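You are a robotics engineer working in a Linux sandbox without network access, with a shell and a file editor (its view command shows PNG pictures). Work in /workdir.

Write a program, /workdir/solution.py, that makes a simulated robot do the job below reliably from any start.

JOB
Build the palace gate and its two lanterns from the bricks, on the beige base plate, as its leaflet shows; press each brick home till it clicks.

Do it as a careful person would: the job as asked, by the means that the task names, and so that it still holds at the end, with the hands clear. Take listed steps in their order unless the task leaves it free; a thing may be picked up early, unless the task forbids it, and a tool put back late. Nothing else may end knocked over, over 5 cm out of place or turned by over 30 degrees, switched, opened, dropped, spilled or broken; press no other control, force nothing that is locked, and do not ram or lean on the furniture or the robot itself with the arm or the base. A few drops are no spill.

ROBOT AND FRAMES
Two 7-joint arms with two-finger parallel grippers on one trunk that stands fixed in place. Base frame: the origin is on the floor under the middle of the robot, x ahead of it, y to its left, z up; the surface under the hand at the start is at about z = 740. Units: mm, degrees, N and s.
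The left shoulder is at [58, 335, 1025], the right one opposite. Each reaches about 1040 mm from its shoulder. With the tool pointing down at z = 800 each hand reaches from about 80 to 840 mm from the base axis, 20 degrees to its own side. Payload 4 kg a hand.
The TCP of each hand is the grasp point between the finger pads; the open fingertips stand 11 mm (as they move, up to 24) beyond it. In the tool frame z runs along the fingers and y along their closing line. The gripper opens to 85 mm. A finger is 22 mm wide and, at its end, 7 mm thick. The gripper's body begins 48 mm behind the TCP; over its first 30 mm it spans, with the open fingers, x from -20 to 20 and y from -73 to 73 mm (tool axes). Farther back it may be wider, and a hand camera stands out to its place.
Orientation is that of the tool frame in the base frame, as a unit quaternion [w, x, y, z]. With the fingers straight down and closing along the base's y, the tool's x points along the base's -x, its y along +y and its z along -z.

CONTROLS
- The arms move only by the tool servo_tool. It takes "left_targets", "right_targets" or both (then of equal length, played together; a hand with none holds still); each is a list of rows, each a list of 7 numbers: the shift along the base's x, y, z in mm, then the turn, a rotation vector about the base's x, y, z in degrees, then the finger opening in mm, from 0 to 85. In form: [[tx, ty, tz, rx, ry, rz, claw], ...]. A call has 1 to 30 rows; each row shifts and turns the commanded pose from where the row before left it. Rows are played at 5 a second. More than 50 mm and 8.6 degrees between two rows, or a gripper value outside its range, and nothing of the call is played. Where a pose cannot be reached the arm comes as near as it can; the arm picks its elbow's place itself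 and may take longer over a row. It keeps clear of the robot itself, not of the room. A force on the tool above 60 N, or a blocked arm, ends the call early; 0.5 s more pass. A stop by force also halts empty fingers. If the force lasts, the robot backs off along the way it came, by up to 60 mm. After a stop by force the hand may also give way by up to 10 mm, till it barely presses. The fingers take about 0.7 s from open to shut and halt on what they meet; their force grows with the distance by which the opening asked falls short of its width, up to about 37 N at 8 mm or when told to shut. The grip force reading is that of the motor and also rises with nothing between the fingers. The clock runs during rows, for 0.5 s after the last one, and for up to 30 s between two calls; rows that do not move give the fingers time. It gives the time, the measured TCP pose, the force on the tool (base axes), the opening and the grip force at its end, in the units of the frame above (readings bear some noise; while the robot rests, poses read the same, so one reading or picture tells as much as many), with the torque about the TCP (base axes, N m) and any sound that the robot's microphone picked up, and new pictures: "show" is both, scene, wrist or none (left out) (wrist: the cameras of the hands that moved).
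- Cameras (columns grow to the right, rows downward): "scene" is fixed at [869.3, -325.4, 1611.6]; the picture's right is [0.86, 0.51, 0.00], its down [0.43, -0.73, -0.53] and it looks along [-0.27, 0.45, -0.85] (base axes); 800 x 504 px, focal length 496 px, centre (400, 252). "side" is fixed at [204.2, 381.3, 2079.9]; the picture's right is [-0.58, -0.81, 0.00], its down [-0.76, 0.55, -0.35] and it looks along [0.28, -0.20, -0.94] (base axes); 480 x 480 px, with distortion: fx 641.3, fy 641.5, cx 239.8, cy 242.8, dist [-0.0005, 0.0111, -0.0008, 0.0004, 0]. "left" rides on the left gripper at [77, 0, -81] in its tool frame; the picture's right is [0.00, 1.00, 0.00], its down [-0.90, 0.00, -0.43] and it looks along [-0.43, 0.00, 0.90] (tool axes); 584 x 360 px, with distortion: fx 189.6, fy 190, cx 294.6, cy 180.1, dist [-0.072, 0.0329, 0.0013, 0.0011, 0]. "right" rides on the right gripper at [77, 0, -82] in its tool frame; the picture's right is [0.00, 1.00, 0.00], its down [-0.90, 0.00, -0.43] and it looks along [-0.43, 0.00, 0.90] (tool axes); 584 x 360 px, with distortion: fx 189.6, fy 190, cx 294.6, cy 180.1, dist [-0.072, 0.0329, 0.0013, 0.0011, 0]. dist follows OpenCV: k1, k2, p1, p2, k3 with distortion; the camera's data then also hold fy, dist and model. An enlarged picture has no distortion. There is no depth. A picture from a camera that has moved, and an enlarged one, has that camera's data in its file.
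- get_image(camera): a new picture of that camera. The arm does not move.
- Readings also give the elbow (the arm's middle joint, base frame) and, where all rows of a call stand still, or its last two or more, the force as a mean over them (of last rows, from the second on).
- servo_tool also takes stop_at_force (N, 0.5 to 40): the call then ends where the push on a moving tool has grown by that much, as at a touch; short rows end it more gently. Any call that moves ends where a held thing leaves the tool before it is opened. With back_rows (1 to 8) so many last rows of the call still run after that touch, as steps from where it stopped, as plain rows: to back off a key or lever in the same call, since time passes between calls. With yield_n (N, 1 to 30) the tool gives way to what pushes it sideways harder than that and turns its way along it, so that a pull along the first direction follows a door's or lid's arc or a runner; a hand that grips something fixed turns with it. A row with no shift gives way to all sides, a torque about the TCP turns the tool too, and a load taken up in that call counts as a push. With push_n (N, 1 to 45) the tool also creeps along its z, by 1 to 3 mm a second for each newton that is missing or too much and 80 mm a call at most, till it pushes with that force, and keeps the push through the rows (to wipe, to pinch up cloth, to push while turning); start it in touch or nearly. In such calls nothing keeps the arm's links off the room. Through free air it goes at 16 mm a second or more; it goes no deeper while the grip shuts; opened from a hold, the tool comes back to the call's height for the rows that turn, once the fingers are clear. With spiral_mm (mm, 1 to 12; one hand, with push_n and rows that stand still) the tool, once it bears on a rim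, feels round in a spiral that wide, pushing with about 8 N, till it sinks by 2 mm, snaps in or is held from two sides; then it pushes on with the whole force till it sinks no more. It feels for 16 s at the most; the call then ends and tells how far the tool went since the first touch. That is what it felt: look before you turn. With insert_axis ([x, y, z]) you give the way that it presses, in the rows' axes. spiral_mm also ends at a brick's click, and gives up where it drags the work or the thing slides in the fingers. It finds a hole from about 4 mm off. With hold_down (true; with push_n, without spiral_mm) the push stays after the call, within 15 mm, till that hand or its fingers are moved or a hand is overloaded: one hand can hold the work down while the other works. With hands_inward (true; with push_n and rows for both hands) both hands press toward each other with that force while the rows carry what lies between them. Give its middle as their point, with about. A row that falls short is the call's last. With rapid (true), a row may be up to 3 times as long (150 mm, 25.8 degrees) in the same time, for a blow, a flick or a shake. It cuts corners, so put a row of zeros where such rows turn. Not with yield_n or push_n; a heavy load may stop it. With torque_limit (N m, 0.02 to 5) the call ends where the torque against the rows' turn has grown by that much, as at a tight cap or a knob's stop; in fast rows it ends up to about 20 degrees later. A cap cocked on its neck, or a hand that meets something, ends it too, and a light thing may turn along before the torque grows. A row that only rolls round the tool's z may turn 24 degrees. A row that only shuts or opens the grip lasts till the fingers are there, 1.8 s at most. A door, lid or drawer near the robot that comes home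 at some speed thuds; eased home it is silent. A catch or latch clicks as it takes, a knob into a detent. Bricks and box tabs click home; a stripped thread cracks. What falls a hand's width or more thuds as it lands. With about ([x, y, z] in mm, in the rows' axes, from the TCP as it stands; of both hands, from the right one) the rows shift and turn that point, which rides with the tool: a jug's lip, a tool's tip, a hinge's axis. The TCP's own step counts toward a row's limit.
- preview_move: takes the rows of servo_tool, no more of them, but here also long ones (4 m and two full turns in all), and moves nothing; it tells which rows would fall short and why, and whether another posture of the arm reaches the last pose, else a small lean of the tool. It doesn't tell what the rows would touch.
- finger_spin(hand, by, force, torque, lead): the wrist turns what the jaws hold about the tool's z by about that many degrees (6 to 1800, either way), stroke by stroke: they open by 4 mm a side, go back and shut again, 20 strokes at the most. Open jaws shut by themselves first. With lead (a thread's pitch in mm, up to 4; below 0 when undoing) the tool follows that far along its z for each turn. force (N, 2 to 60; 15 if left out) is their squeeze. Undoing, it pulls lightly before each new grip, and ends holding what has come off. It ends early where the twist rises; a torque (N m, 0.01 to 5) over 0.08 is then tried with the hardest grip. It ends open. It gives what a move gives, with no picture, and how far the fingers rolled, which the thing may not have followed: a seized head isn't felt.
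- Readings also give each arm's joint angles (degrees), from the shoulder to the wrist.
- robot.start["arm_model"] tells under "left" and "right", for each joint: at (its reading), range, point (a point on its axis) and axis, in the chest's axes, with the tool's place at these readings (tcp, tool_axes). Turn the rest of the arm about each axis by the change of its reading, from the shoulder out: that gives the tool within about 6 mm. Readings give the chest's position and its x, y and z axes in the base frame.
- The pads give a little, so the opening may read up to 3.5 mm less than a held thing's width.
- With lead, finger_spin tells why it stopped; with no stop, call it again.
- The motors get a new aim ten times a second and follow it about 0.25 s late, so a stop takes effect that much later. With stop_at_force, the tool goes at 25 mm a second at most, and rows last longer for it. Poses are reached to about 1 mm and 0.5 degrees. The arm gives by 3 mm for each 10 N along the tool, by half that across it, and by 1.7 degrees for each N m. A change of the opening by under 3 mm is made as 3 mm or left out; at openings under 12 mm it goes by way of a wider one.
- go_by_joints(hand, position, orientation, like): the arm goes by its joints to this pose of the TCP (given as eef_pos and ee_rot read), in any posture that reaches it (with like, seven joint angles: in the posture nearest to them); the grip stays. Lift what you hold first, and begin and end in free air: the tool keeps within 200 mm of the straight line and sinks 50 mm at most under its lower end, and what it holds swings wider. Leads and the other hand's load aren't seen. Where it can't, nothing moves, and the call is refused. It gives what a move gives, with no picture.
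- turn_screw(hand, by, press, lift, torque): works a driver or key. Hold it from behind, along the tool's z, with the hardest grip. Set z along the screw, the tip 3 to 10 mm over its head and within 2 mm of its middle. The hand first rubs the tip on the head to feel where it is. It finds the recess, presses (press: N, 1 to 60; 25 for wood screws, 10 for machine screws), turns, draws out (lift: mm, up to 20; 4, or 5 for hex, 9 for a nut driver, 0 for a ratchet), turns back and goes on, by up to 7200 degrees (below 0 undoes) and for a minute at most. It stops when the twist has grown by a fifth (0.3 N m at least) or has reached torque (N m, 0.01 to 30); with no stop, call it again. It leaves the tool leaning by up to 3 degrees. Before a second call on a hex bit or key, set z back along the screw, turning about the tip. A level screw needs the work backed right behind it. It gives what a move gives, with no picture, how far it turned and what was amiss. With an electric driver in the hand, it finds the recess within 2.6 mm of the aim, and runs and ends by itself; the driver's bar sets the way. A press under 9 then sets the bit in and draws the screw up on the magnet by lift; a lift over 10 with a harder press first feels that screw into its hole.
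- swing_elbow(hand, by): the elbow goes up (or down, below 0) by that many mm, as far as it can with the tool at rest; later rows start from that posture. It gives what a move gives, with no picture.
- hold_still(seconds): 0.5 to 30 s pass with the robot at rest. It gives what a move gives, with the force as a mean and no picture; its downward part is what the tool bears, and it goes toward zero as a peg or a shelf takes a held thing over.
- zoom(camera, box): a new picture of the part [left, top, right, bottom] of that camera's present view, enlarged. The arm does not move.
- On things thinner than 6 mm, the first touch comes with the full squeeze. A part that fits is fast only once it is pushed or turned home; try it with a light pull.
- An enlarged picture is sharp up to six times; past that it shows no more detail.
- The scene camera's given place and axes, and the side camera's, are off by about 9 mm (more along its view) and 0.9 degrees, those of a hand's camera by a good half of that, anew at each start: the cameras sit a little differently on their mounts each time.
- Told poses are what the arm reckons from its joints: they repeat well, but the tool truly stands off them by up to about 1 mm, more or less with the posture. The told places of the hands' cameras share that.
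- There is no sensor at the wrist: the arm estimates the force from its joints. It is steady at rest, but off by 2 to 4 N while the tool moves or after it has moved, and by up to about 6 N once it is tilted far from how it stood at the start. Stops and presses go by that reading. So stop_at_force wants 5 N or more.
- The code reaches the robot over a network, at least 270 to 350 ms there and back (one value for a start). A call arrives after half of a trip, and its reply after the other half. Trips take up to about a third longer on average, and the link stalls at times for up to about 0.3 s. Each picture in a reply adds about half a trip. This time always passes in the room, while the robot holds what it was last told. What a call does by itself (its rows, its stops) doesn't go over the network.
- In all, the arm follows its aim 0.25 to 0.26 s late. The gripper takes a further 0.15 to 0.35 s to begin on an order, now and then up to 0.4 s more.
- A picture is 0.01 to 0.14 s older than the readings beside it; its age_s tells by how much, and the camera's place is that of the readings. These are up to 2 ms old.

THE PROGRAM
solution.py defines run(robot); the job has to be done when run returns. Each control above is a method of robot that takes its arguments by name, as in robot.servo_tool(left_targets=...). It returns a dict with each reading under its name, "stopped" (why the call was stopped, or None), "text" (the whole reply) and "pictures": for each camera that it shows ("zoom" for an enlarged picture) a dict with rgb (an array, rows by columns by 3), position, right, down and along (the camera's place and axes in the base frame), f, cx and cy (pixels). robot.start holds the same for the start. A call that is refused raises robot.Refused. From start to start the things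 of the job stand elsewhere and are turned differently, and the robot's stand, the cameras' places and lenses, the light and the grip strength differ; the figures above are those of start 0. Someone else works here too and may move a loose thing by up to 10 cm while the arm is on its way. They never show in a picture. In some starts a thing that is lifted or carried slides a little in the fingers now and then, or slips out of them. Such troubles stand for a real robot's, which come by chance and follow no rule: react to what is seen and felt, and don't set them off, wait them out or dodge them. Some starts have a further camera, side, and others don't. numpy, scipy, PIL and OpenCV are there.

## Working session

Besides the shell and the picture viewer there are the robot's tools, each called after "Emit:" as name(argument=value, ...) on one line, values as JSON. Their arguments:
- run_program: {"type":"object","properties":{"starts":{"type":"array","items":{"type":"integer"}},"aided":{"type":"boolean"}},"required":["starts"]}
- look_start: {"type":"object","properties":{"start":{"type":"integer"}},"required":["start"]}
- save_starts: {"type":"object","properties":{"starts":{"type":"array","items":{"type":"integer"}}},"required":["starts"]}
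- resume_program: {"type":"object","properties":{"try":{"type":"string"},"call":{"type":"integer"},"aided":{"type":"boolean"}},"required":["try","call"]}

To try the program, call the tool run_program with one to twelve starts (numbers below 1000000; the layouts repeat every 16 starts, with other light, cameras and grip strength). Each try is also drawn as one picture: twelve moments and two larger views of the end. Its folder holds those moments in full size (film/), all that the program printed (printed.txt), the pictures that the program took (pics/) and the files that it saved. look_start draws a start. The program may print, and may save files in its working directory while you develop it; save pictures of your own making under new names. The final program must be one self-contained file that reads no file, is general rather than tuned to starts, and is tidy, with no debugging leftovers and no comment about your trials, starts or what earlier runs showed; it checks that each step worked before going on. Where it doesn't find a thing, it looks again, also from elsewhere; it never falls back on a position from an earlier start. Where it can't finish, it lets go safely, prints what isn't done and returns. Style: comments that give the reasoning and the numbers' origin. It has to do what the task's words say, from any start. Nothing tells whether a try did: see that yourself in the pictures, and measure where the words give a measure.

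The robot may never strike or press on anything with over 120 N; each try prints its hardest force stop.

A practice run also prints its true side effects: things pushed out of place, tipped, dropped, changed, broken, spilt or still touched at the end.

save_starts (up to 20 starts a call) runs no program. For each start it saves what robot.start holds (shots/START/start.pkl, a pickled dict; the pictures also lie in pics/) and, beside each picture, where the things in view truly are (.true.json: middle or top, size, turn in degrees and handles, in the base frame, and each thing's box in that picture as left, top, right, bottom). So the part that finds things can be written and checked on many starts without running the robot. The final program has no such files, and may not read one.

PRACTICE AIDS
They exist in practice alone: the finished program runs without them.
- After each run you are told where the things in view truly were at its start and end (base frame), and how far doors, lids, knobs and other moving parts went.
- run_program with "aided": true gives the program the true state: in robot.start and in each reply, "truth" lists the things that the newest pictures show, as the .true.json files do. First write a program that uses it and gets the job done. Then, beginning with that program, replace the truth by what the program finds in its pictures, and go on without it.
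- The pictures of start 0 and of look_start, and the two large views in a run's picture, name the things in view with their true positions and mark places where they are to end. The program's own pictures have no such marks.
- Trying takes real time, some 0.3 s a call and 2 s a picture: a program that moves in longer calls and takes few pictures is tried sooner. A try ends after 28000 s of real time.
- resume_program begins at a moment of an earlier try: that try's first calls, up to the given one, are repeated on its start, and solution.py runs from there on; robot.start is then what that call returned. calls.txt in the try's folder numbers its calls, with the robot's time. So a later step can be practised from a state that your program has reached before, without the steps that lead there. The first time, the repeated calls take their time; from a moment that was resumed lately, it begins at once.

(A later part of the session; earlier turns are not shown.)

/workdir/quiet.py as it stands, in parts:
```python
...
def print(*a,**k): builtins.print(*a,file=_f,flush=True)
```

View /workdir/v/t.png

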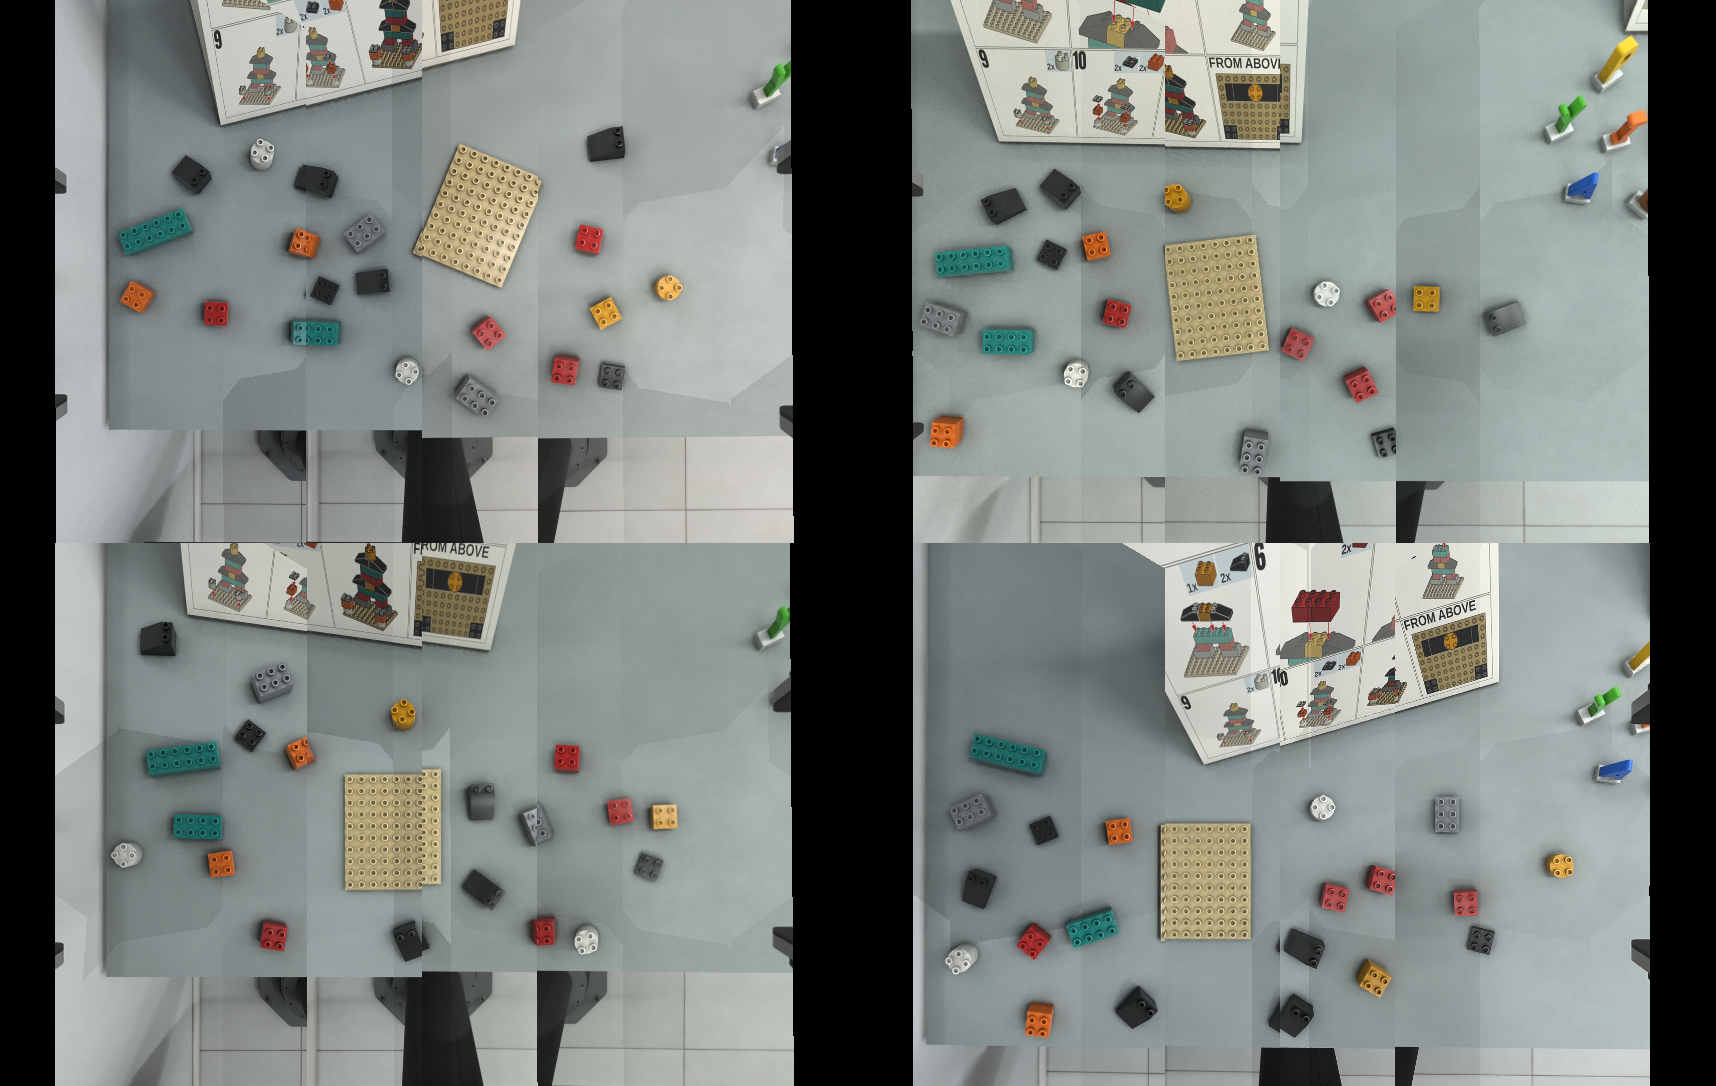

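```bash
cd /workdir; ls; cat explib.py; cat quiet.py; cat e4.py; cat t.py
```

```text
data
e1.py
e2.py
e3.py
e4.py
explib.py
hb.py
leaf.py
pics
quiet.py
runs
shots
solution.py
start0
t.py
v
import numpy as np, cv2, time, pickle
from scipy.spatial.transform import Rotation as Rot
def down(yaw,lean=0):
    return Rot.from_euler('z',yaw,degrees=True)*Rot.from_euler('y',180+lean,degrees=True)
def q2r(q): return Rot.from_quat([q[1],q[2],q[3],q[0]])
class X:
    def __init__(s,robot):
        s.r=robot; s.last=robot.start; s.op={'left':85,'right':85}; s.log=[]
    def pose(s,h): return np.array(s.last[h+'_eef_pos']), q2r(s.last[h+'_ee_rot'])
    def servo(s,h,rows,**k):
        t=time.time()
        r=s.r.servo_tool(**{h+'_targets':[[float(x) for x in w] for w in rows]},**k); s.last=r
        s.op[h]=rows[-1][6]
        print('servo',h,len(rows),k,'real %.1f'%(time.time()-t),'t',r['time'],'pos',r[h+'_eef_pos'],'F',r[h+'_force'],'T',r[h+'_ft_torque'],'op',r[h+'_opening'],r[h+'_grip_force'],'stop',r['stopped'],{k:v for k,v in r.items() if not k.startswith(('left','right','chest','text','pictures','truth','time','stopped'))})
        return r
    def go(s,h,p,R=None,op=None,step=40,**k):
        p0,R0=s.pose(h); R=R0 if R is None else R
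        d=np.array(p)-p0; w=(R*R0.inv()).as_rotvec(degrees=True)
        n=int(max(1,np.ceil(np.linalg.norm(d)/step),np.ceil(np.linalg.norm(w)/8)))
        op=s.op[h] if op is None else op
        while n>30:
            pass
        return s.servo(h,[[*(d/n),*(w/n),op]]*n,**k)
    def look(s,h,p,z,tag=None):
        c=s.r.start['pictures'].get(h)
        return None
    def zoom(s,cam,box,tag=None):
        r=s.r.zoom(camera=cam,box=[float(b) for b in box]); p=r['pictures']['zoom']
        s.log.append(dict(tag=tag,cam=cam,pic=p,state={k:v for k,v in s.last.items() if k not in('pictures','text')},truth=r.get('truth')))
        return p
    def zoom_at(s,cam,P,k,tag=None):
        if cam in('left','right'):
            p,R=s.pose(cam); q=R.inv().apply(np.array(P)-p)-[77,0,-81.5]
            x=q[1]; y=q@[-.903,0,-.43]; z=q@[-.43,0,.903]
            u,v=294.6+189.6*x/z,180.1+190*y/z; W,H=584,360
        else:
            c=s.r.start['pictures'][cam]; q=np.array(P)-c['position']; z=q@c['along']
            u,v=c['cx']+c['f']*(q@c['right'])/z,c['cy']+c['f']*(q@c['down'])/z; H,W=c['rgb'].shape[:2]
        w,h=W/k/2,H/k/2
        u=min(max(u,w),W-w); v=min(max(v,h),H-h)
        return s.zoom(cam,[u-w,v-h,u+w,v+h],tag)
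    def save(s): pickle.dump(s.log,open('log.pkl','wb'))

def Rz(a): c,s=np.cos(a),np.sin(a); return np.array([[c,-s,0],[s,c,0],[0,0,1]])
def Ry(a): c,s=np.cos(a),np.sin(a); return np.array([[c,0,s],[0,1,0],[-s,0,c]])
def ik(h,p,R,sw=0):
    s=1 if h=='left' else -1
    R=R.as_matrix(); S=np.array([60,330*s,1025.]); W=np.array(p)-R[:,2]*309.5
    d=W-S; L=np.linalg.norm(d); n=d/L; a,b=420.8,314.4
    if L>a+b: return None
    al=(a*a-b*b+L*L)/(2*L); r=np.sqrt(a*a-al*al)
    up=np.array([0,0,1.])-n*n[2]; up/=np.linalg.norm(up); side=np.cross(up,n)*s
    E=S+n*al+r*(up*np.cos(np.radians(sw))+side*np.sin(np.radians(sw)))
    e=(E-S)/a; q1=np.arctan2(e[1],e[0]); q2=np.arccos(e[2])
    M=Rz(q1)@Ry(q2); f=M.T@(W-E)/b; q3=np.arctan2(f[1],f[0]); q4=np.arccos(f[2])
    M=M@Rz(q3)@Ry(q4); T=M.T@R; q5=np.arctan2(T[1,2],T[0,2]); q6=np.arccos(T[2,2])
    T=(Rz(q5)@Ry(q6)).T@T; q7=np.arctan2(T[1,0],T[0,0])+np.pi
    q=np.degrees([-s*q1,q2,s*q3,q4,s*q5,q6,s*q7]); return (q+180)%360-180
def jgo(s,h,p,R,sw=0):
    q=ik(h,p,R,sw); qq=R.as_quat(); t=time.time()
    r=s.r.go_by_joints(hand=h,position=[float(v) for v in p],orientation=[float(qq[i]) for i in (3,0,1,2)],like=[float(v) for v in np.clip(q,-174,174)]); s.last=r
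    print('joints',h,np.round(p,1),'real %.1f'%(time.time()-t),'t',r['time'],'pos',r[h+'_eef_pos'],'like',q.round(0),'got',r[h+'_joint angles'],'elbow',r[h+'_elbow'],r['stopped'],{k:v for k,v in r.items() if not k.startswith(('left','right','chest','text','pictures','truth','time','stopped'))})
    return r
X.jgo=jgo
import builtins
_f=open('log.txt','w')
def print(*a,**k): builtins.print(*a,file=_f,flush=True)
def run(robot):
    x=X(robot)
    T=robot.start['truth']; C=np.array([t for t in T if 'base plate' in t['name']][0]['centre'])
    x.log.append(dict(tag='truth',truth=T))
    print('wall',time.time())
    def tiles(h,tag):
        for v in (0,88):
            for u in (40,186,332):
                x.zoom(h,[u,v,u+216,v+133],tag)
    for h,s in (('left',1),('right',-1)):
        if h=='left': x.jgo('right',[380,-330,1050],down(-40))
        for y in ((377,137) if s>0 else (-277,-37)):
            x.jgo(h,[590,y,1000],down(90*s)); tiles(h,'survey%d'%y)
        az=np.degrees(np.arctan2(C[1]-330*s,C[0]-60))
        for d,z,off in ((110,900,0),(200,860,10),(290,900,-20)):
            yaw=az+d*s; e=np.array([np.cos(np.radians(yaw)),np.sin(np.radians(yaw))])
            p=C[:2]+e*(40+off); r=p-[60,330*s]; n=np.linalg.norm(r)
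            if n>680: p=p-r/n*(n-680)
            x.jgo(h,[*p,z],down(yaw)); x.zoom_at(h,C,2.0,'cal')
        x.jgo(h,[380,330*s,1050],down(120*s))
    x.save()
    print('wall',time.time())
import pickle,numpy as np,cv2,sys
def ortho(pics,z=740,res=1.0):
    X,Y=np.meshgrid(np.arange(1000,240,-res),np.arange(640,-560,-res),indexing='ij')
    P=np.stack([X,Y,np.full_like(X,z)],-1).astype('f')
    out=np.zeros(X.shape+(3,),np.uint8); best=np.full(X.shape,-1e9)
    for p in pics:
        q=P-p['position']; d=q@p['along']; u=p['cx']+p['f']*(q@p['right'])/d; v=p['cy']+p['f']*(q@p['down'])/d
        h,w=p['rgb'].shape[:2]
        ok=(u>1)&(u<w-2)&(v>1)&(v<h-2)&(d>0)
        s=np.where(ok,-np.abs(q[...,1]-30*np.sign(p['along'][1]))+0.01*np.minimum(np.minimum(u,w-u),np.minimum(v,h-v)),-1e9)
        im=cv2.remap(p['rgb'],u.astype('f'),v.astype('f'),cv2.INTER_LINEAR)
        m=s>best; out[m]=im[m]; best=np.maximum(best,s)
    return out
ims=[]
for s in map(int,sys.argv[1:]):
    L=pickle.load(open(f'data/s{s}.pkl','rb'))
    ims.append(ortho([e['pic'] for e in L if e['tag'].startswith('survey')],res=1.4)[:,:,::-1])
cv2.imwrite('v/t.png',np.vstack([np.hstack(ims[i:i+2]) for i in range(0,len(ims),2)]))
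```

View /workdir/start0/pics/000_scene.png

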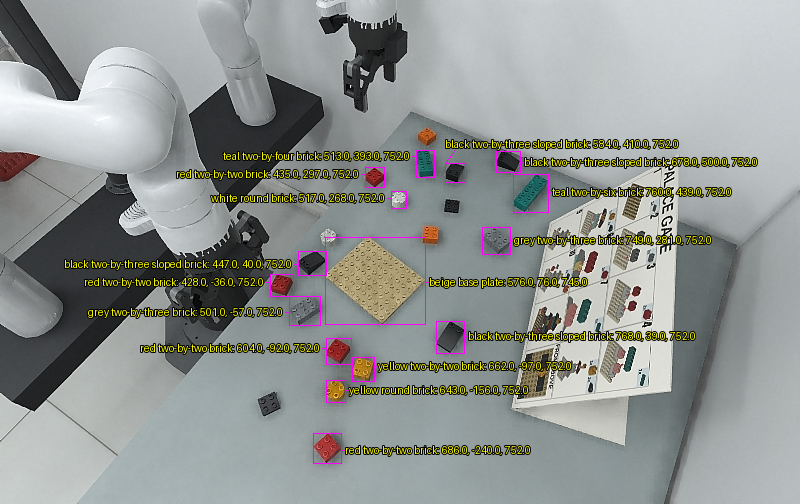

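```bash
cd /workdir; ls v data runs | head -80; python3 - <<'E'
import pickle
L=pickle.load(open('data/s0.pkl','rb'))
for t in L[0]['truth']: print(t)
for e in L[1:]:
    p=e['pic']; print(e['tag'],e['cam'],p['rgb'].shape,round(p['f'],1),p['cx'],p['cy'],p['position'],p['along'])
E
```

```text
data:
s0.pkl
s1.pkl
s10.pkl
s11.pkl
s12.pkl
s13.pkl
s14.pkl
s15.pkl
s2.pkl
s3.pkl
s4.pkl
s5.pkl
s6.pkl
s7.pkl
s8.pkl
s9.pkl

runs:
002_start14
003_start14
004_start14
006_start13
007_start0
008_start0
009_start1
009_start14
009_start8
009_start9
010_start0
010_start10
010_start11
010_start12
010_start13
010_start15
010_start2
010_start3
010_start4
010_start5
010_start6
010_start7

v:
leaf.png
leafA.png
leafB.png
leafC.png
leafD.png
scene0.png
scene1.png
scene2.png
scene3.png
t.png
{'name': 'beige base plate', 'centre': [576.0, 76.0, 745.0], 'size': [160.0, 128.0, 11.0], 'yaw': 169.0, 'tilt': 0, 'foot_top_z': [740.0, 751.0]}
{'name': 'grey two-by-three brick', 'centre': [501.0, -57.0, 752.0], 'size': [48.0, 32.0, 23.0], 'yaw': 68.0, 'tilt': 0, 'foot_top_z': [740.0, 763.0]}
{'name': 'grey two-by-three brick', 'centre': [749.0, 281.0, 752.0], 'size': [48.0, 32.0, 23.0], 'yaw': 160.0, 'tilt': 0, 'foot_top_z': [740.0, 763.0]}
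{'name': 'red two-by-two brick', 'centre': [428.0, -36.0, 752.0], 'size': [32.0, 32.0, 23.0], 'yaw': -76.0, 'tilt': 0, 'foot_top_z': [740.0, 763.0]}
{'name': 'red two-by-two brick', 'centre': [604.0, -92.0, 752.0], 'size': [32.0, 32.0, 23.0], 'yaw': -91.0, 'tilt': 0, 'foot_top_z': [740.0, 763.0]}
{'name': 'teal two-by-six brick', 'centre': [760.0, 439.0, 752.0], 'size': [96.0, 32.0, 23.0], 'yaw': 83.0, 'tilt': 0, 'foot_top_z': [740.0, 763.0]}
{'name': 'black two-by-three sloped brick', 'centre': [768.0, 39.0, 752.0], 'size': [48.0, 32.0, 23.0], 'yaw': -94.0, 'tilt': 0, 'foot_top_z': [740.0, 763.0]}
{'name': 'yellow two-by-two brick', 'centre': [662.0, -97.0, 752.0], 'size': [32.0, 32.0, 23.0], 'yaw': -74.0, 'tilt': 0, 'foot_top_z': [740.0, 763.0]}
{'name': 'black two-by-three sloped brick', 'centre': [447.0, 40.0, 752.0], 'size': [48.0, 32.0, 23.0], 'yaw': 78.0, 'tilt': 0, 'foot_top_z': [740.0, 763.0]}
{'name': 'red two-by-two brick', 'centre': [435.0, 297.0, 752.0], 'size': [32.0, 32.0, 23.0], 'yaw': 77.0, 'tilt': 0, 'foot_top_z': [740.0, 763.0]}
{'name': 'red two-by-two brick', 'centre': [686.0, -240.0, 752.0], 'size': [32.0, 32.0, 23.0], 'yaw': -106.0, 'tilt': 0, 'foot_top_z': [740.0, 763.0]}
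{'name': 'teal two-by-four brick', 'centre': [513.0, 393.0, 752.0], 'size': [64.0, 32.0, 23.0], 'yaw': -52.0, 'tilt': 0, 'foot_top_z': [740.0, 763.0]}
{'name': 'black two-by-three sloped brick', 'centre': [584.0, 410.0, 752.0], 'size': [48.0, 32.0, 23.0], 'yaw': 98.0, 'tilt': 0, 'foot_top_z': [740.0, 763.0]}
{'name': 'black two-by-three sloped brick', 'centre': [678.0, 500.0, 752.0], 'size': [48.0, 32.0, 23.0], 'yaw': 5.0, 'tilt': 0, 'foot_top_z': [740.0, 763.0]}
{'name': 'yellow round brick', 'centre': [643.0, -156.0, 752.0], 'size': [32.0, 32.0, 23.0], 'yaw': -91.0, 'tilt': 0, 'foot_top_z': [740.0, 763.0]}
{'name': 'white round brick', 'centre': [517.0, 268.0, 752.0], 'size': [32.0, 32.0, 23.0], 'yaw': 72.0, 'tilt': 0, 'foot_top_z': [740.0, 763.0]}
survey377 left (359, 584, 3) 484.8 674.3 480.5 [ 590.8  299.4 1081.2] [-0.0018  0.4283 -0.9036]
survey377 left (359, 584, 3) 484.8 294.5 480.2 [ 590.8  299.3 1081.3] [-0.0015  0.4283 -0.9036]
survey377 left (359, 584, 3) 485.3 -85.4 480.7 [ 590.8  299.3 1081.3] [-0.0015  0.4282 -0.9036]
survey377 left (359, 584, 3) 493.0 681.1 249.8 [ 590.8  299.3 1081.2] [-0.0016  0.4282 -0.9036]
survey377 left (359, 584, 3) 495.8 294.3 249.7 [ 590.8  299.3 1081.2] [-0.0016  0.4282 -0.9036]
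survey377 left (359, 584, 3) 494.9 -93.2 249.8 [ 590.8  299.3 1081.2] [-0.0016  0.4282 -0.9036]
survey137 left (359, 584, 3) 484.8 674.3 480.5 [ 590.6   59.5 1081.9] [-0.0013  0.4288 -0.9034]
survey137 left (359, 584, 3) 484.8 294.5 480.2 [ 590.6   59.5 1082. ] [-0.0011  0.4286 -0.9035]
survey137 left (359, 584, 3) 485.3 -85.4 480.7 [ 590.6   59.6 1082. ] [-0.0012  0.4286 -0.9035]
survey137 left (359, 584, 3) 493.0 681.1 249.8 [ 590.6   59.6 1082. ] [-0.0012  0.4286 -0.9035]
survey137 left (359, 584, 3) 495.8 294.3 249.7 [ 590.6   59.5 1082. ] [-0.0012  0.4286 -0.9035]
survey137 left (359, 584, 3) 494.9 -93.2 249.8 [ 590.6   59.5 1082. ] [-0.0012  0.4286 -0.9035]
cal left (359, 584, 3) 363.6 294.0 294.5 [572.8  39.2 981.1] [ 0.0437  0.4286 -0.9025]
cal left (359, 584, 3) 363.8 293.1 301.4 [603.3  72.9 942. ] [-0.4278  0.0465 -0.9027]
cal left (359, 584, 3) 363.5 292.9 260.7 [582.6 132.2 981.6] [-0.0469 -0.4277 -0.9028]
survey-277 right (359, 584, 3) 484.8 674.3 480.5 [ 588.9 -199.4 1081.8] [-0.0019 -0.4298 -0.903 ]
survey-277 right (359, 584, 3) 484.8 294.5 480.2 [ 588.8 -199.4 1082. ] [-0.0015 -0.4298 -0.903 ]
survey-277 right (359, 584, 3) 485.3 -85.4 480.7 [ 588.7 -199.4 1082. ] [-0.0014 -0.4298 -0.903 ]
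survey-277 right (359, 584, 3) 493.0 681.1 249.8 [ 588.8 -199.4 1081.9] [-0.0016 -0.4298 -0.903 ]
survey-277 right (359, 584, 3) 495.8 294.3 249.7 [ 588.8 -199.4 1081.9] [-0.0016 -0.4298 -0.903 ]
survey-277 right (359, 584, 3) 494.9 -93.2 249.8 [ 588.8 -199.4 1081.9] [-0.0016 -0.4297 -0.903 ]
survey-37 right (359, 584, 3) 484.8 674.3 480.5 [ 589.2   40.6 1082.4] [-0.002  -0.4302 -0.9027]
survey-37 right (359, 584, 3) 484.8 294.5 480.2 [ 589.2   40.4 1082.5] [-0.0018 -0.43   -0.9028]
survey-37 right (359, 584, 3) 485.3 -85.4 480.7 [ 589.2   40.4 1082.7] [-0.0015 -0.4299 -0.9029]
survey-37 right (359, 584, 3) 493.0 681.1 249.8 [ 589.2   40.4 1082.6] [-0.0016 -0.43   -0.9028]
survey-37 right (359, 584, 3) 495.8 294.3 249.7 [ 589.2   40.4 1082.6] [-0.0017 -0.43   -0.9028]
survey-37 right (359, 584, 3) 494.9 -93.2 249.8 [ 589.2   40.4 1082.5] [-0.0017 -0.43   -0.9028]
cal right (359, 584, 3) 363.6 292.3 292.5 [563.  111.6 982.4] [ 0.1321 -0.4072 -0.9037]
cal right (359, 584, 3) 363.8 293.7 301.4 [600.5  84.9 941.5] [-0.4105 -0.1358 -0.9017]
cal right (359, 584, 3) 363.6 293.3 260.9 [591.7  22.7 981.8] [-0.1312  0.411  -0.9021]
```

View /workdir/v/leaf.png

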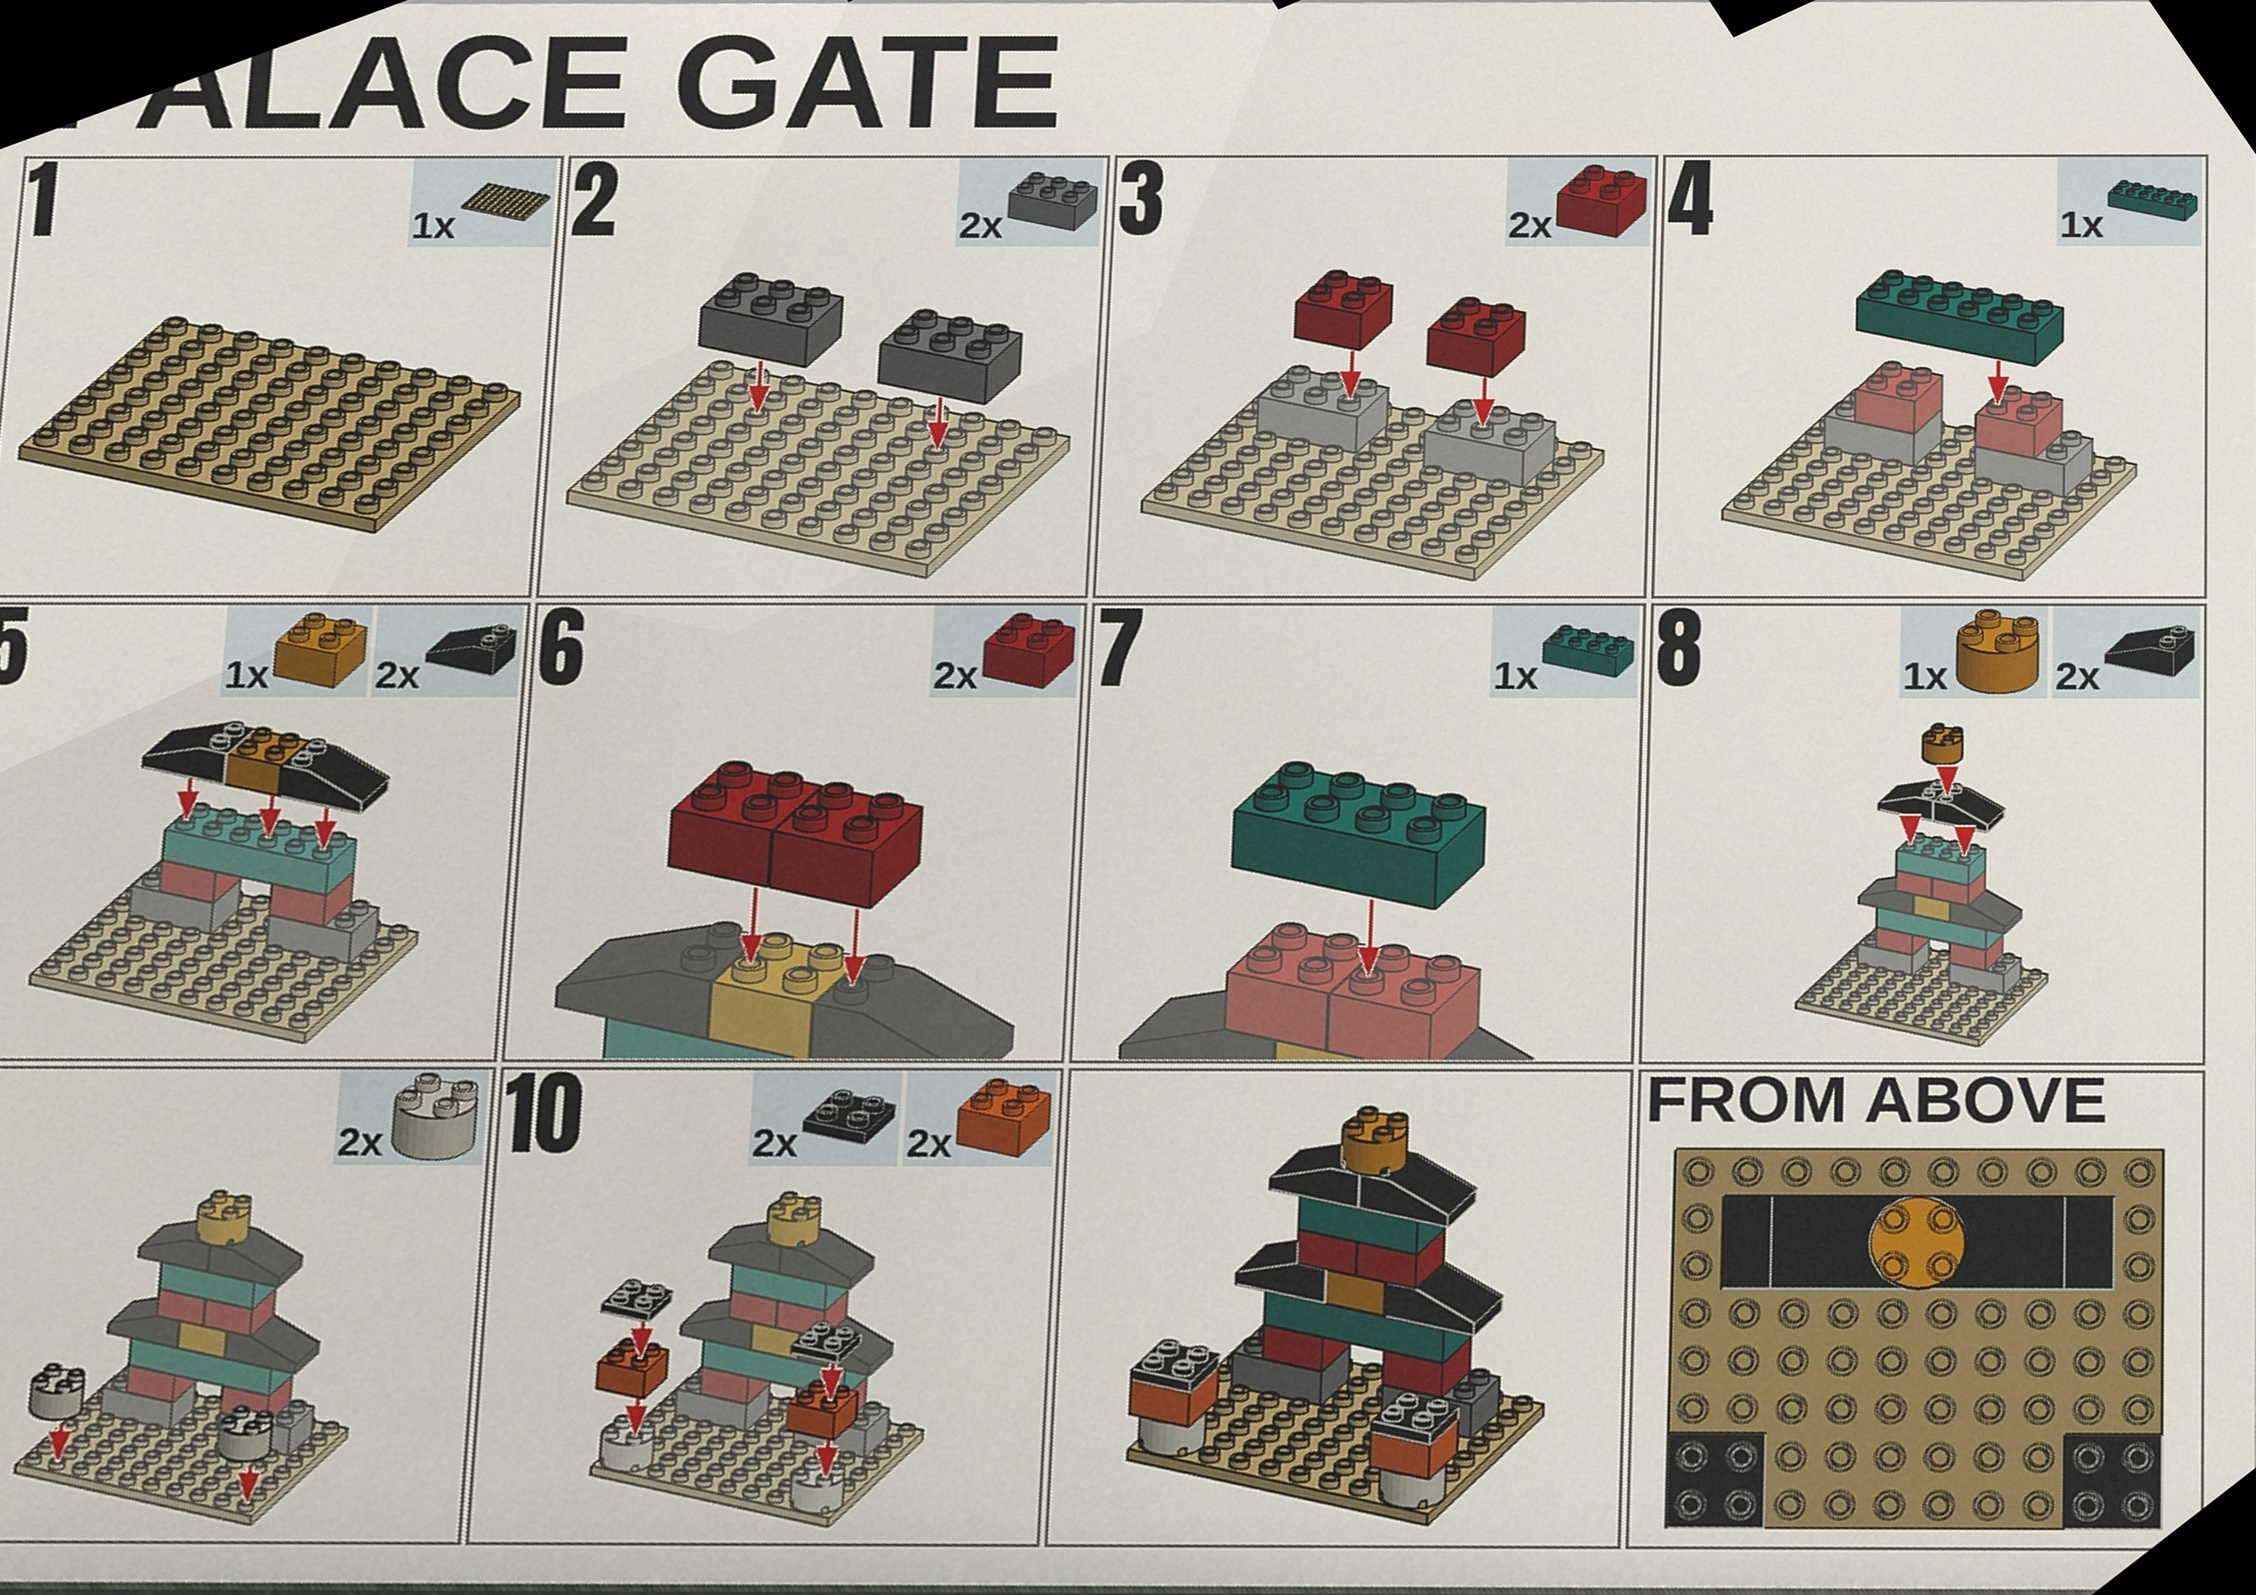

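```bash
cd /workdir; cat > sheet.py <<'E'
import pickle,numpy as np,cv2,sys
s=int(sys.argv[1]); tag=sys.argv[2]
L=pickle.load(open(f'data/s{s}.pkl','rb'))
ims=[e['pic']['rgb'][:,:,::-1] for e in L[1:] if e['tag']==tag]
cv2.imwrite('v/t.png',np.vstack([np.hstack(ims[i:i+3]) for i in range(0,len(ims),3)]))
E
python3 sheet.py 0 survey377
```

```text
(no output)
```

View /workdir/v/t.png

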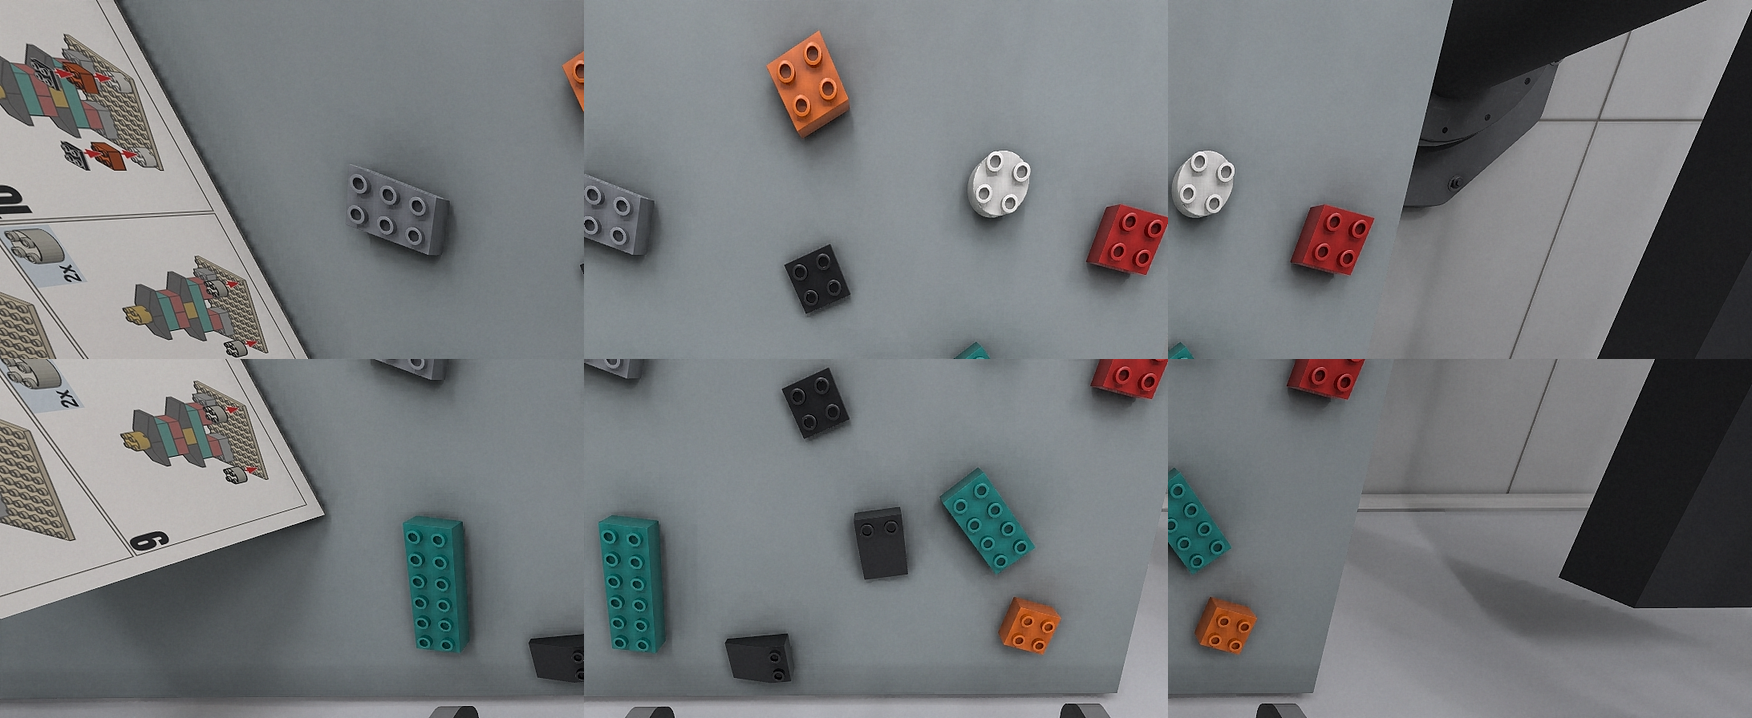

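```bash
cd /workdir; cat leaf.py | head -40; python3 - <<'E'
import pickle,numpy as np,cv2
L=pickle.load(open('runs/008_start0/log.pkl','rb'))
for i,e in enumerate(L):
    if 'pic' in e: print(i,e['tag'],e['cam'],round(e['pic']['f']),e['pic']['position'])
ims=[e['pic']['rgb'][:,:,::-1] for e in L if 'pic' in e and e['pic']['rgb'].shape[0]==359][:9]
cv2.imwrite('v/t.png',np.vstack([np.hstack(ims[i:i+3]) for i in range(0,len(ims)//3*3,3)]))
E
```

```text
import cv2,json,numpy as np,glob
j=json.load(open('runs/003_start14/pics/001_zoom.json'))
# corners in 001_zoom
c=np.array([[264,19],[637,213],[447,497],[166,283]],float)
n=(c-[j['cx'],j['cy']])/j['f']
W,H=2520,1782
Hn=cv2.getPerspectiveTransform(n.astype('f'),np.array([[0,0],[W,0],[W,H],[0,H]],'f'))
out=np.zeros((H,W,3),np.uint8); best=np.zeros((H,W))
for f in sorted(glob.glob('runs/004_start14/pics/*zoom.png')):
    j=json.load(open(f[:-3]+'json')); im=cv2.imread(f)
    K=np.array([[1/j['f'],0,-j['cx']/j['f']],[0,1/j['f'],-j['cy']/j['f']],[0,0,1]])
    w=cv2.warpPerspective(im,Hn@K,(W,H),flags=cv2.INTER_CUBIC)
    yy,xx=np.mgrid[:im.shape[0],:im.shape[1]]
    m=cv2.warpPerspective((np.minimum(np.minimum(xx,799-xx),np.minimum(yy,503-yy))+1).astype('f'),Hn@K,(W,H))
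    out[m>best]=w[m>best]; best=np.maximum(best,m)
cv2.imwrite('v/leaf.png',out)
cv2.imwrite('v/leafA.png',out[150:1250,:1300]);cv2.imwrite('v/leafB.png',out[150:1250,1220:]);cv2.imwrite('v/leafC.png',out[1200:,:1300]);cv2.imwrite('v/leafD.png',out[1200:,1220:])
0 pre right 555 [528.9  15.1 931.9]
1 hand right 402 [527.3  15.7 962.3]
2 over right 364 [617.4 101.1 919.4]
3 close right 402 [616.6 100.6 869.6]
4 pressed right 402 [617.8 101.9 859.5]
5 pre right 554 [603.5 -14.9 932.8]
6 hand right 401 [604.2 -14.2 962.6]
7 over right 364 [624.7  99.4 939.3]
8 close right 401 [624.7  99.3 888.8]
9 done right 402 [628.9 101.8 958.1]
```

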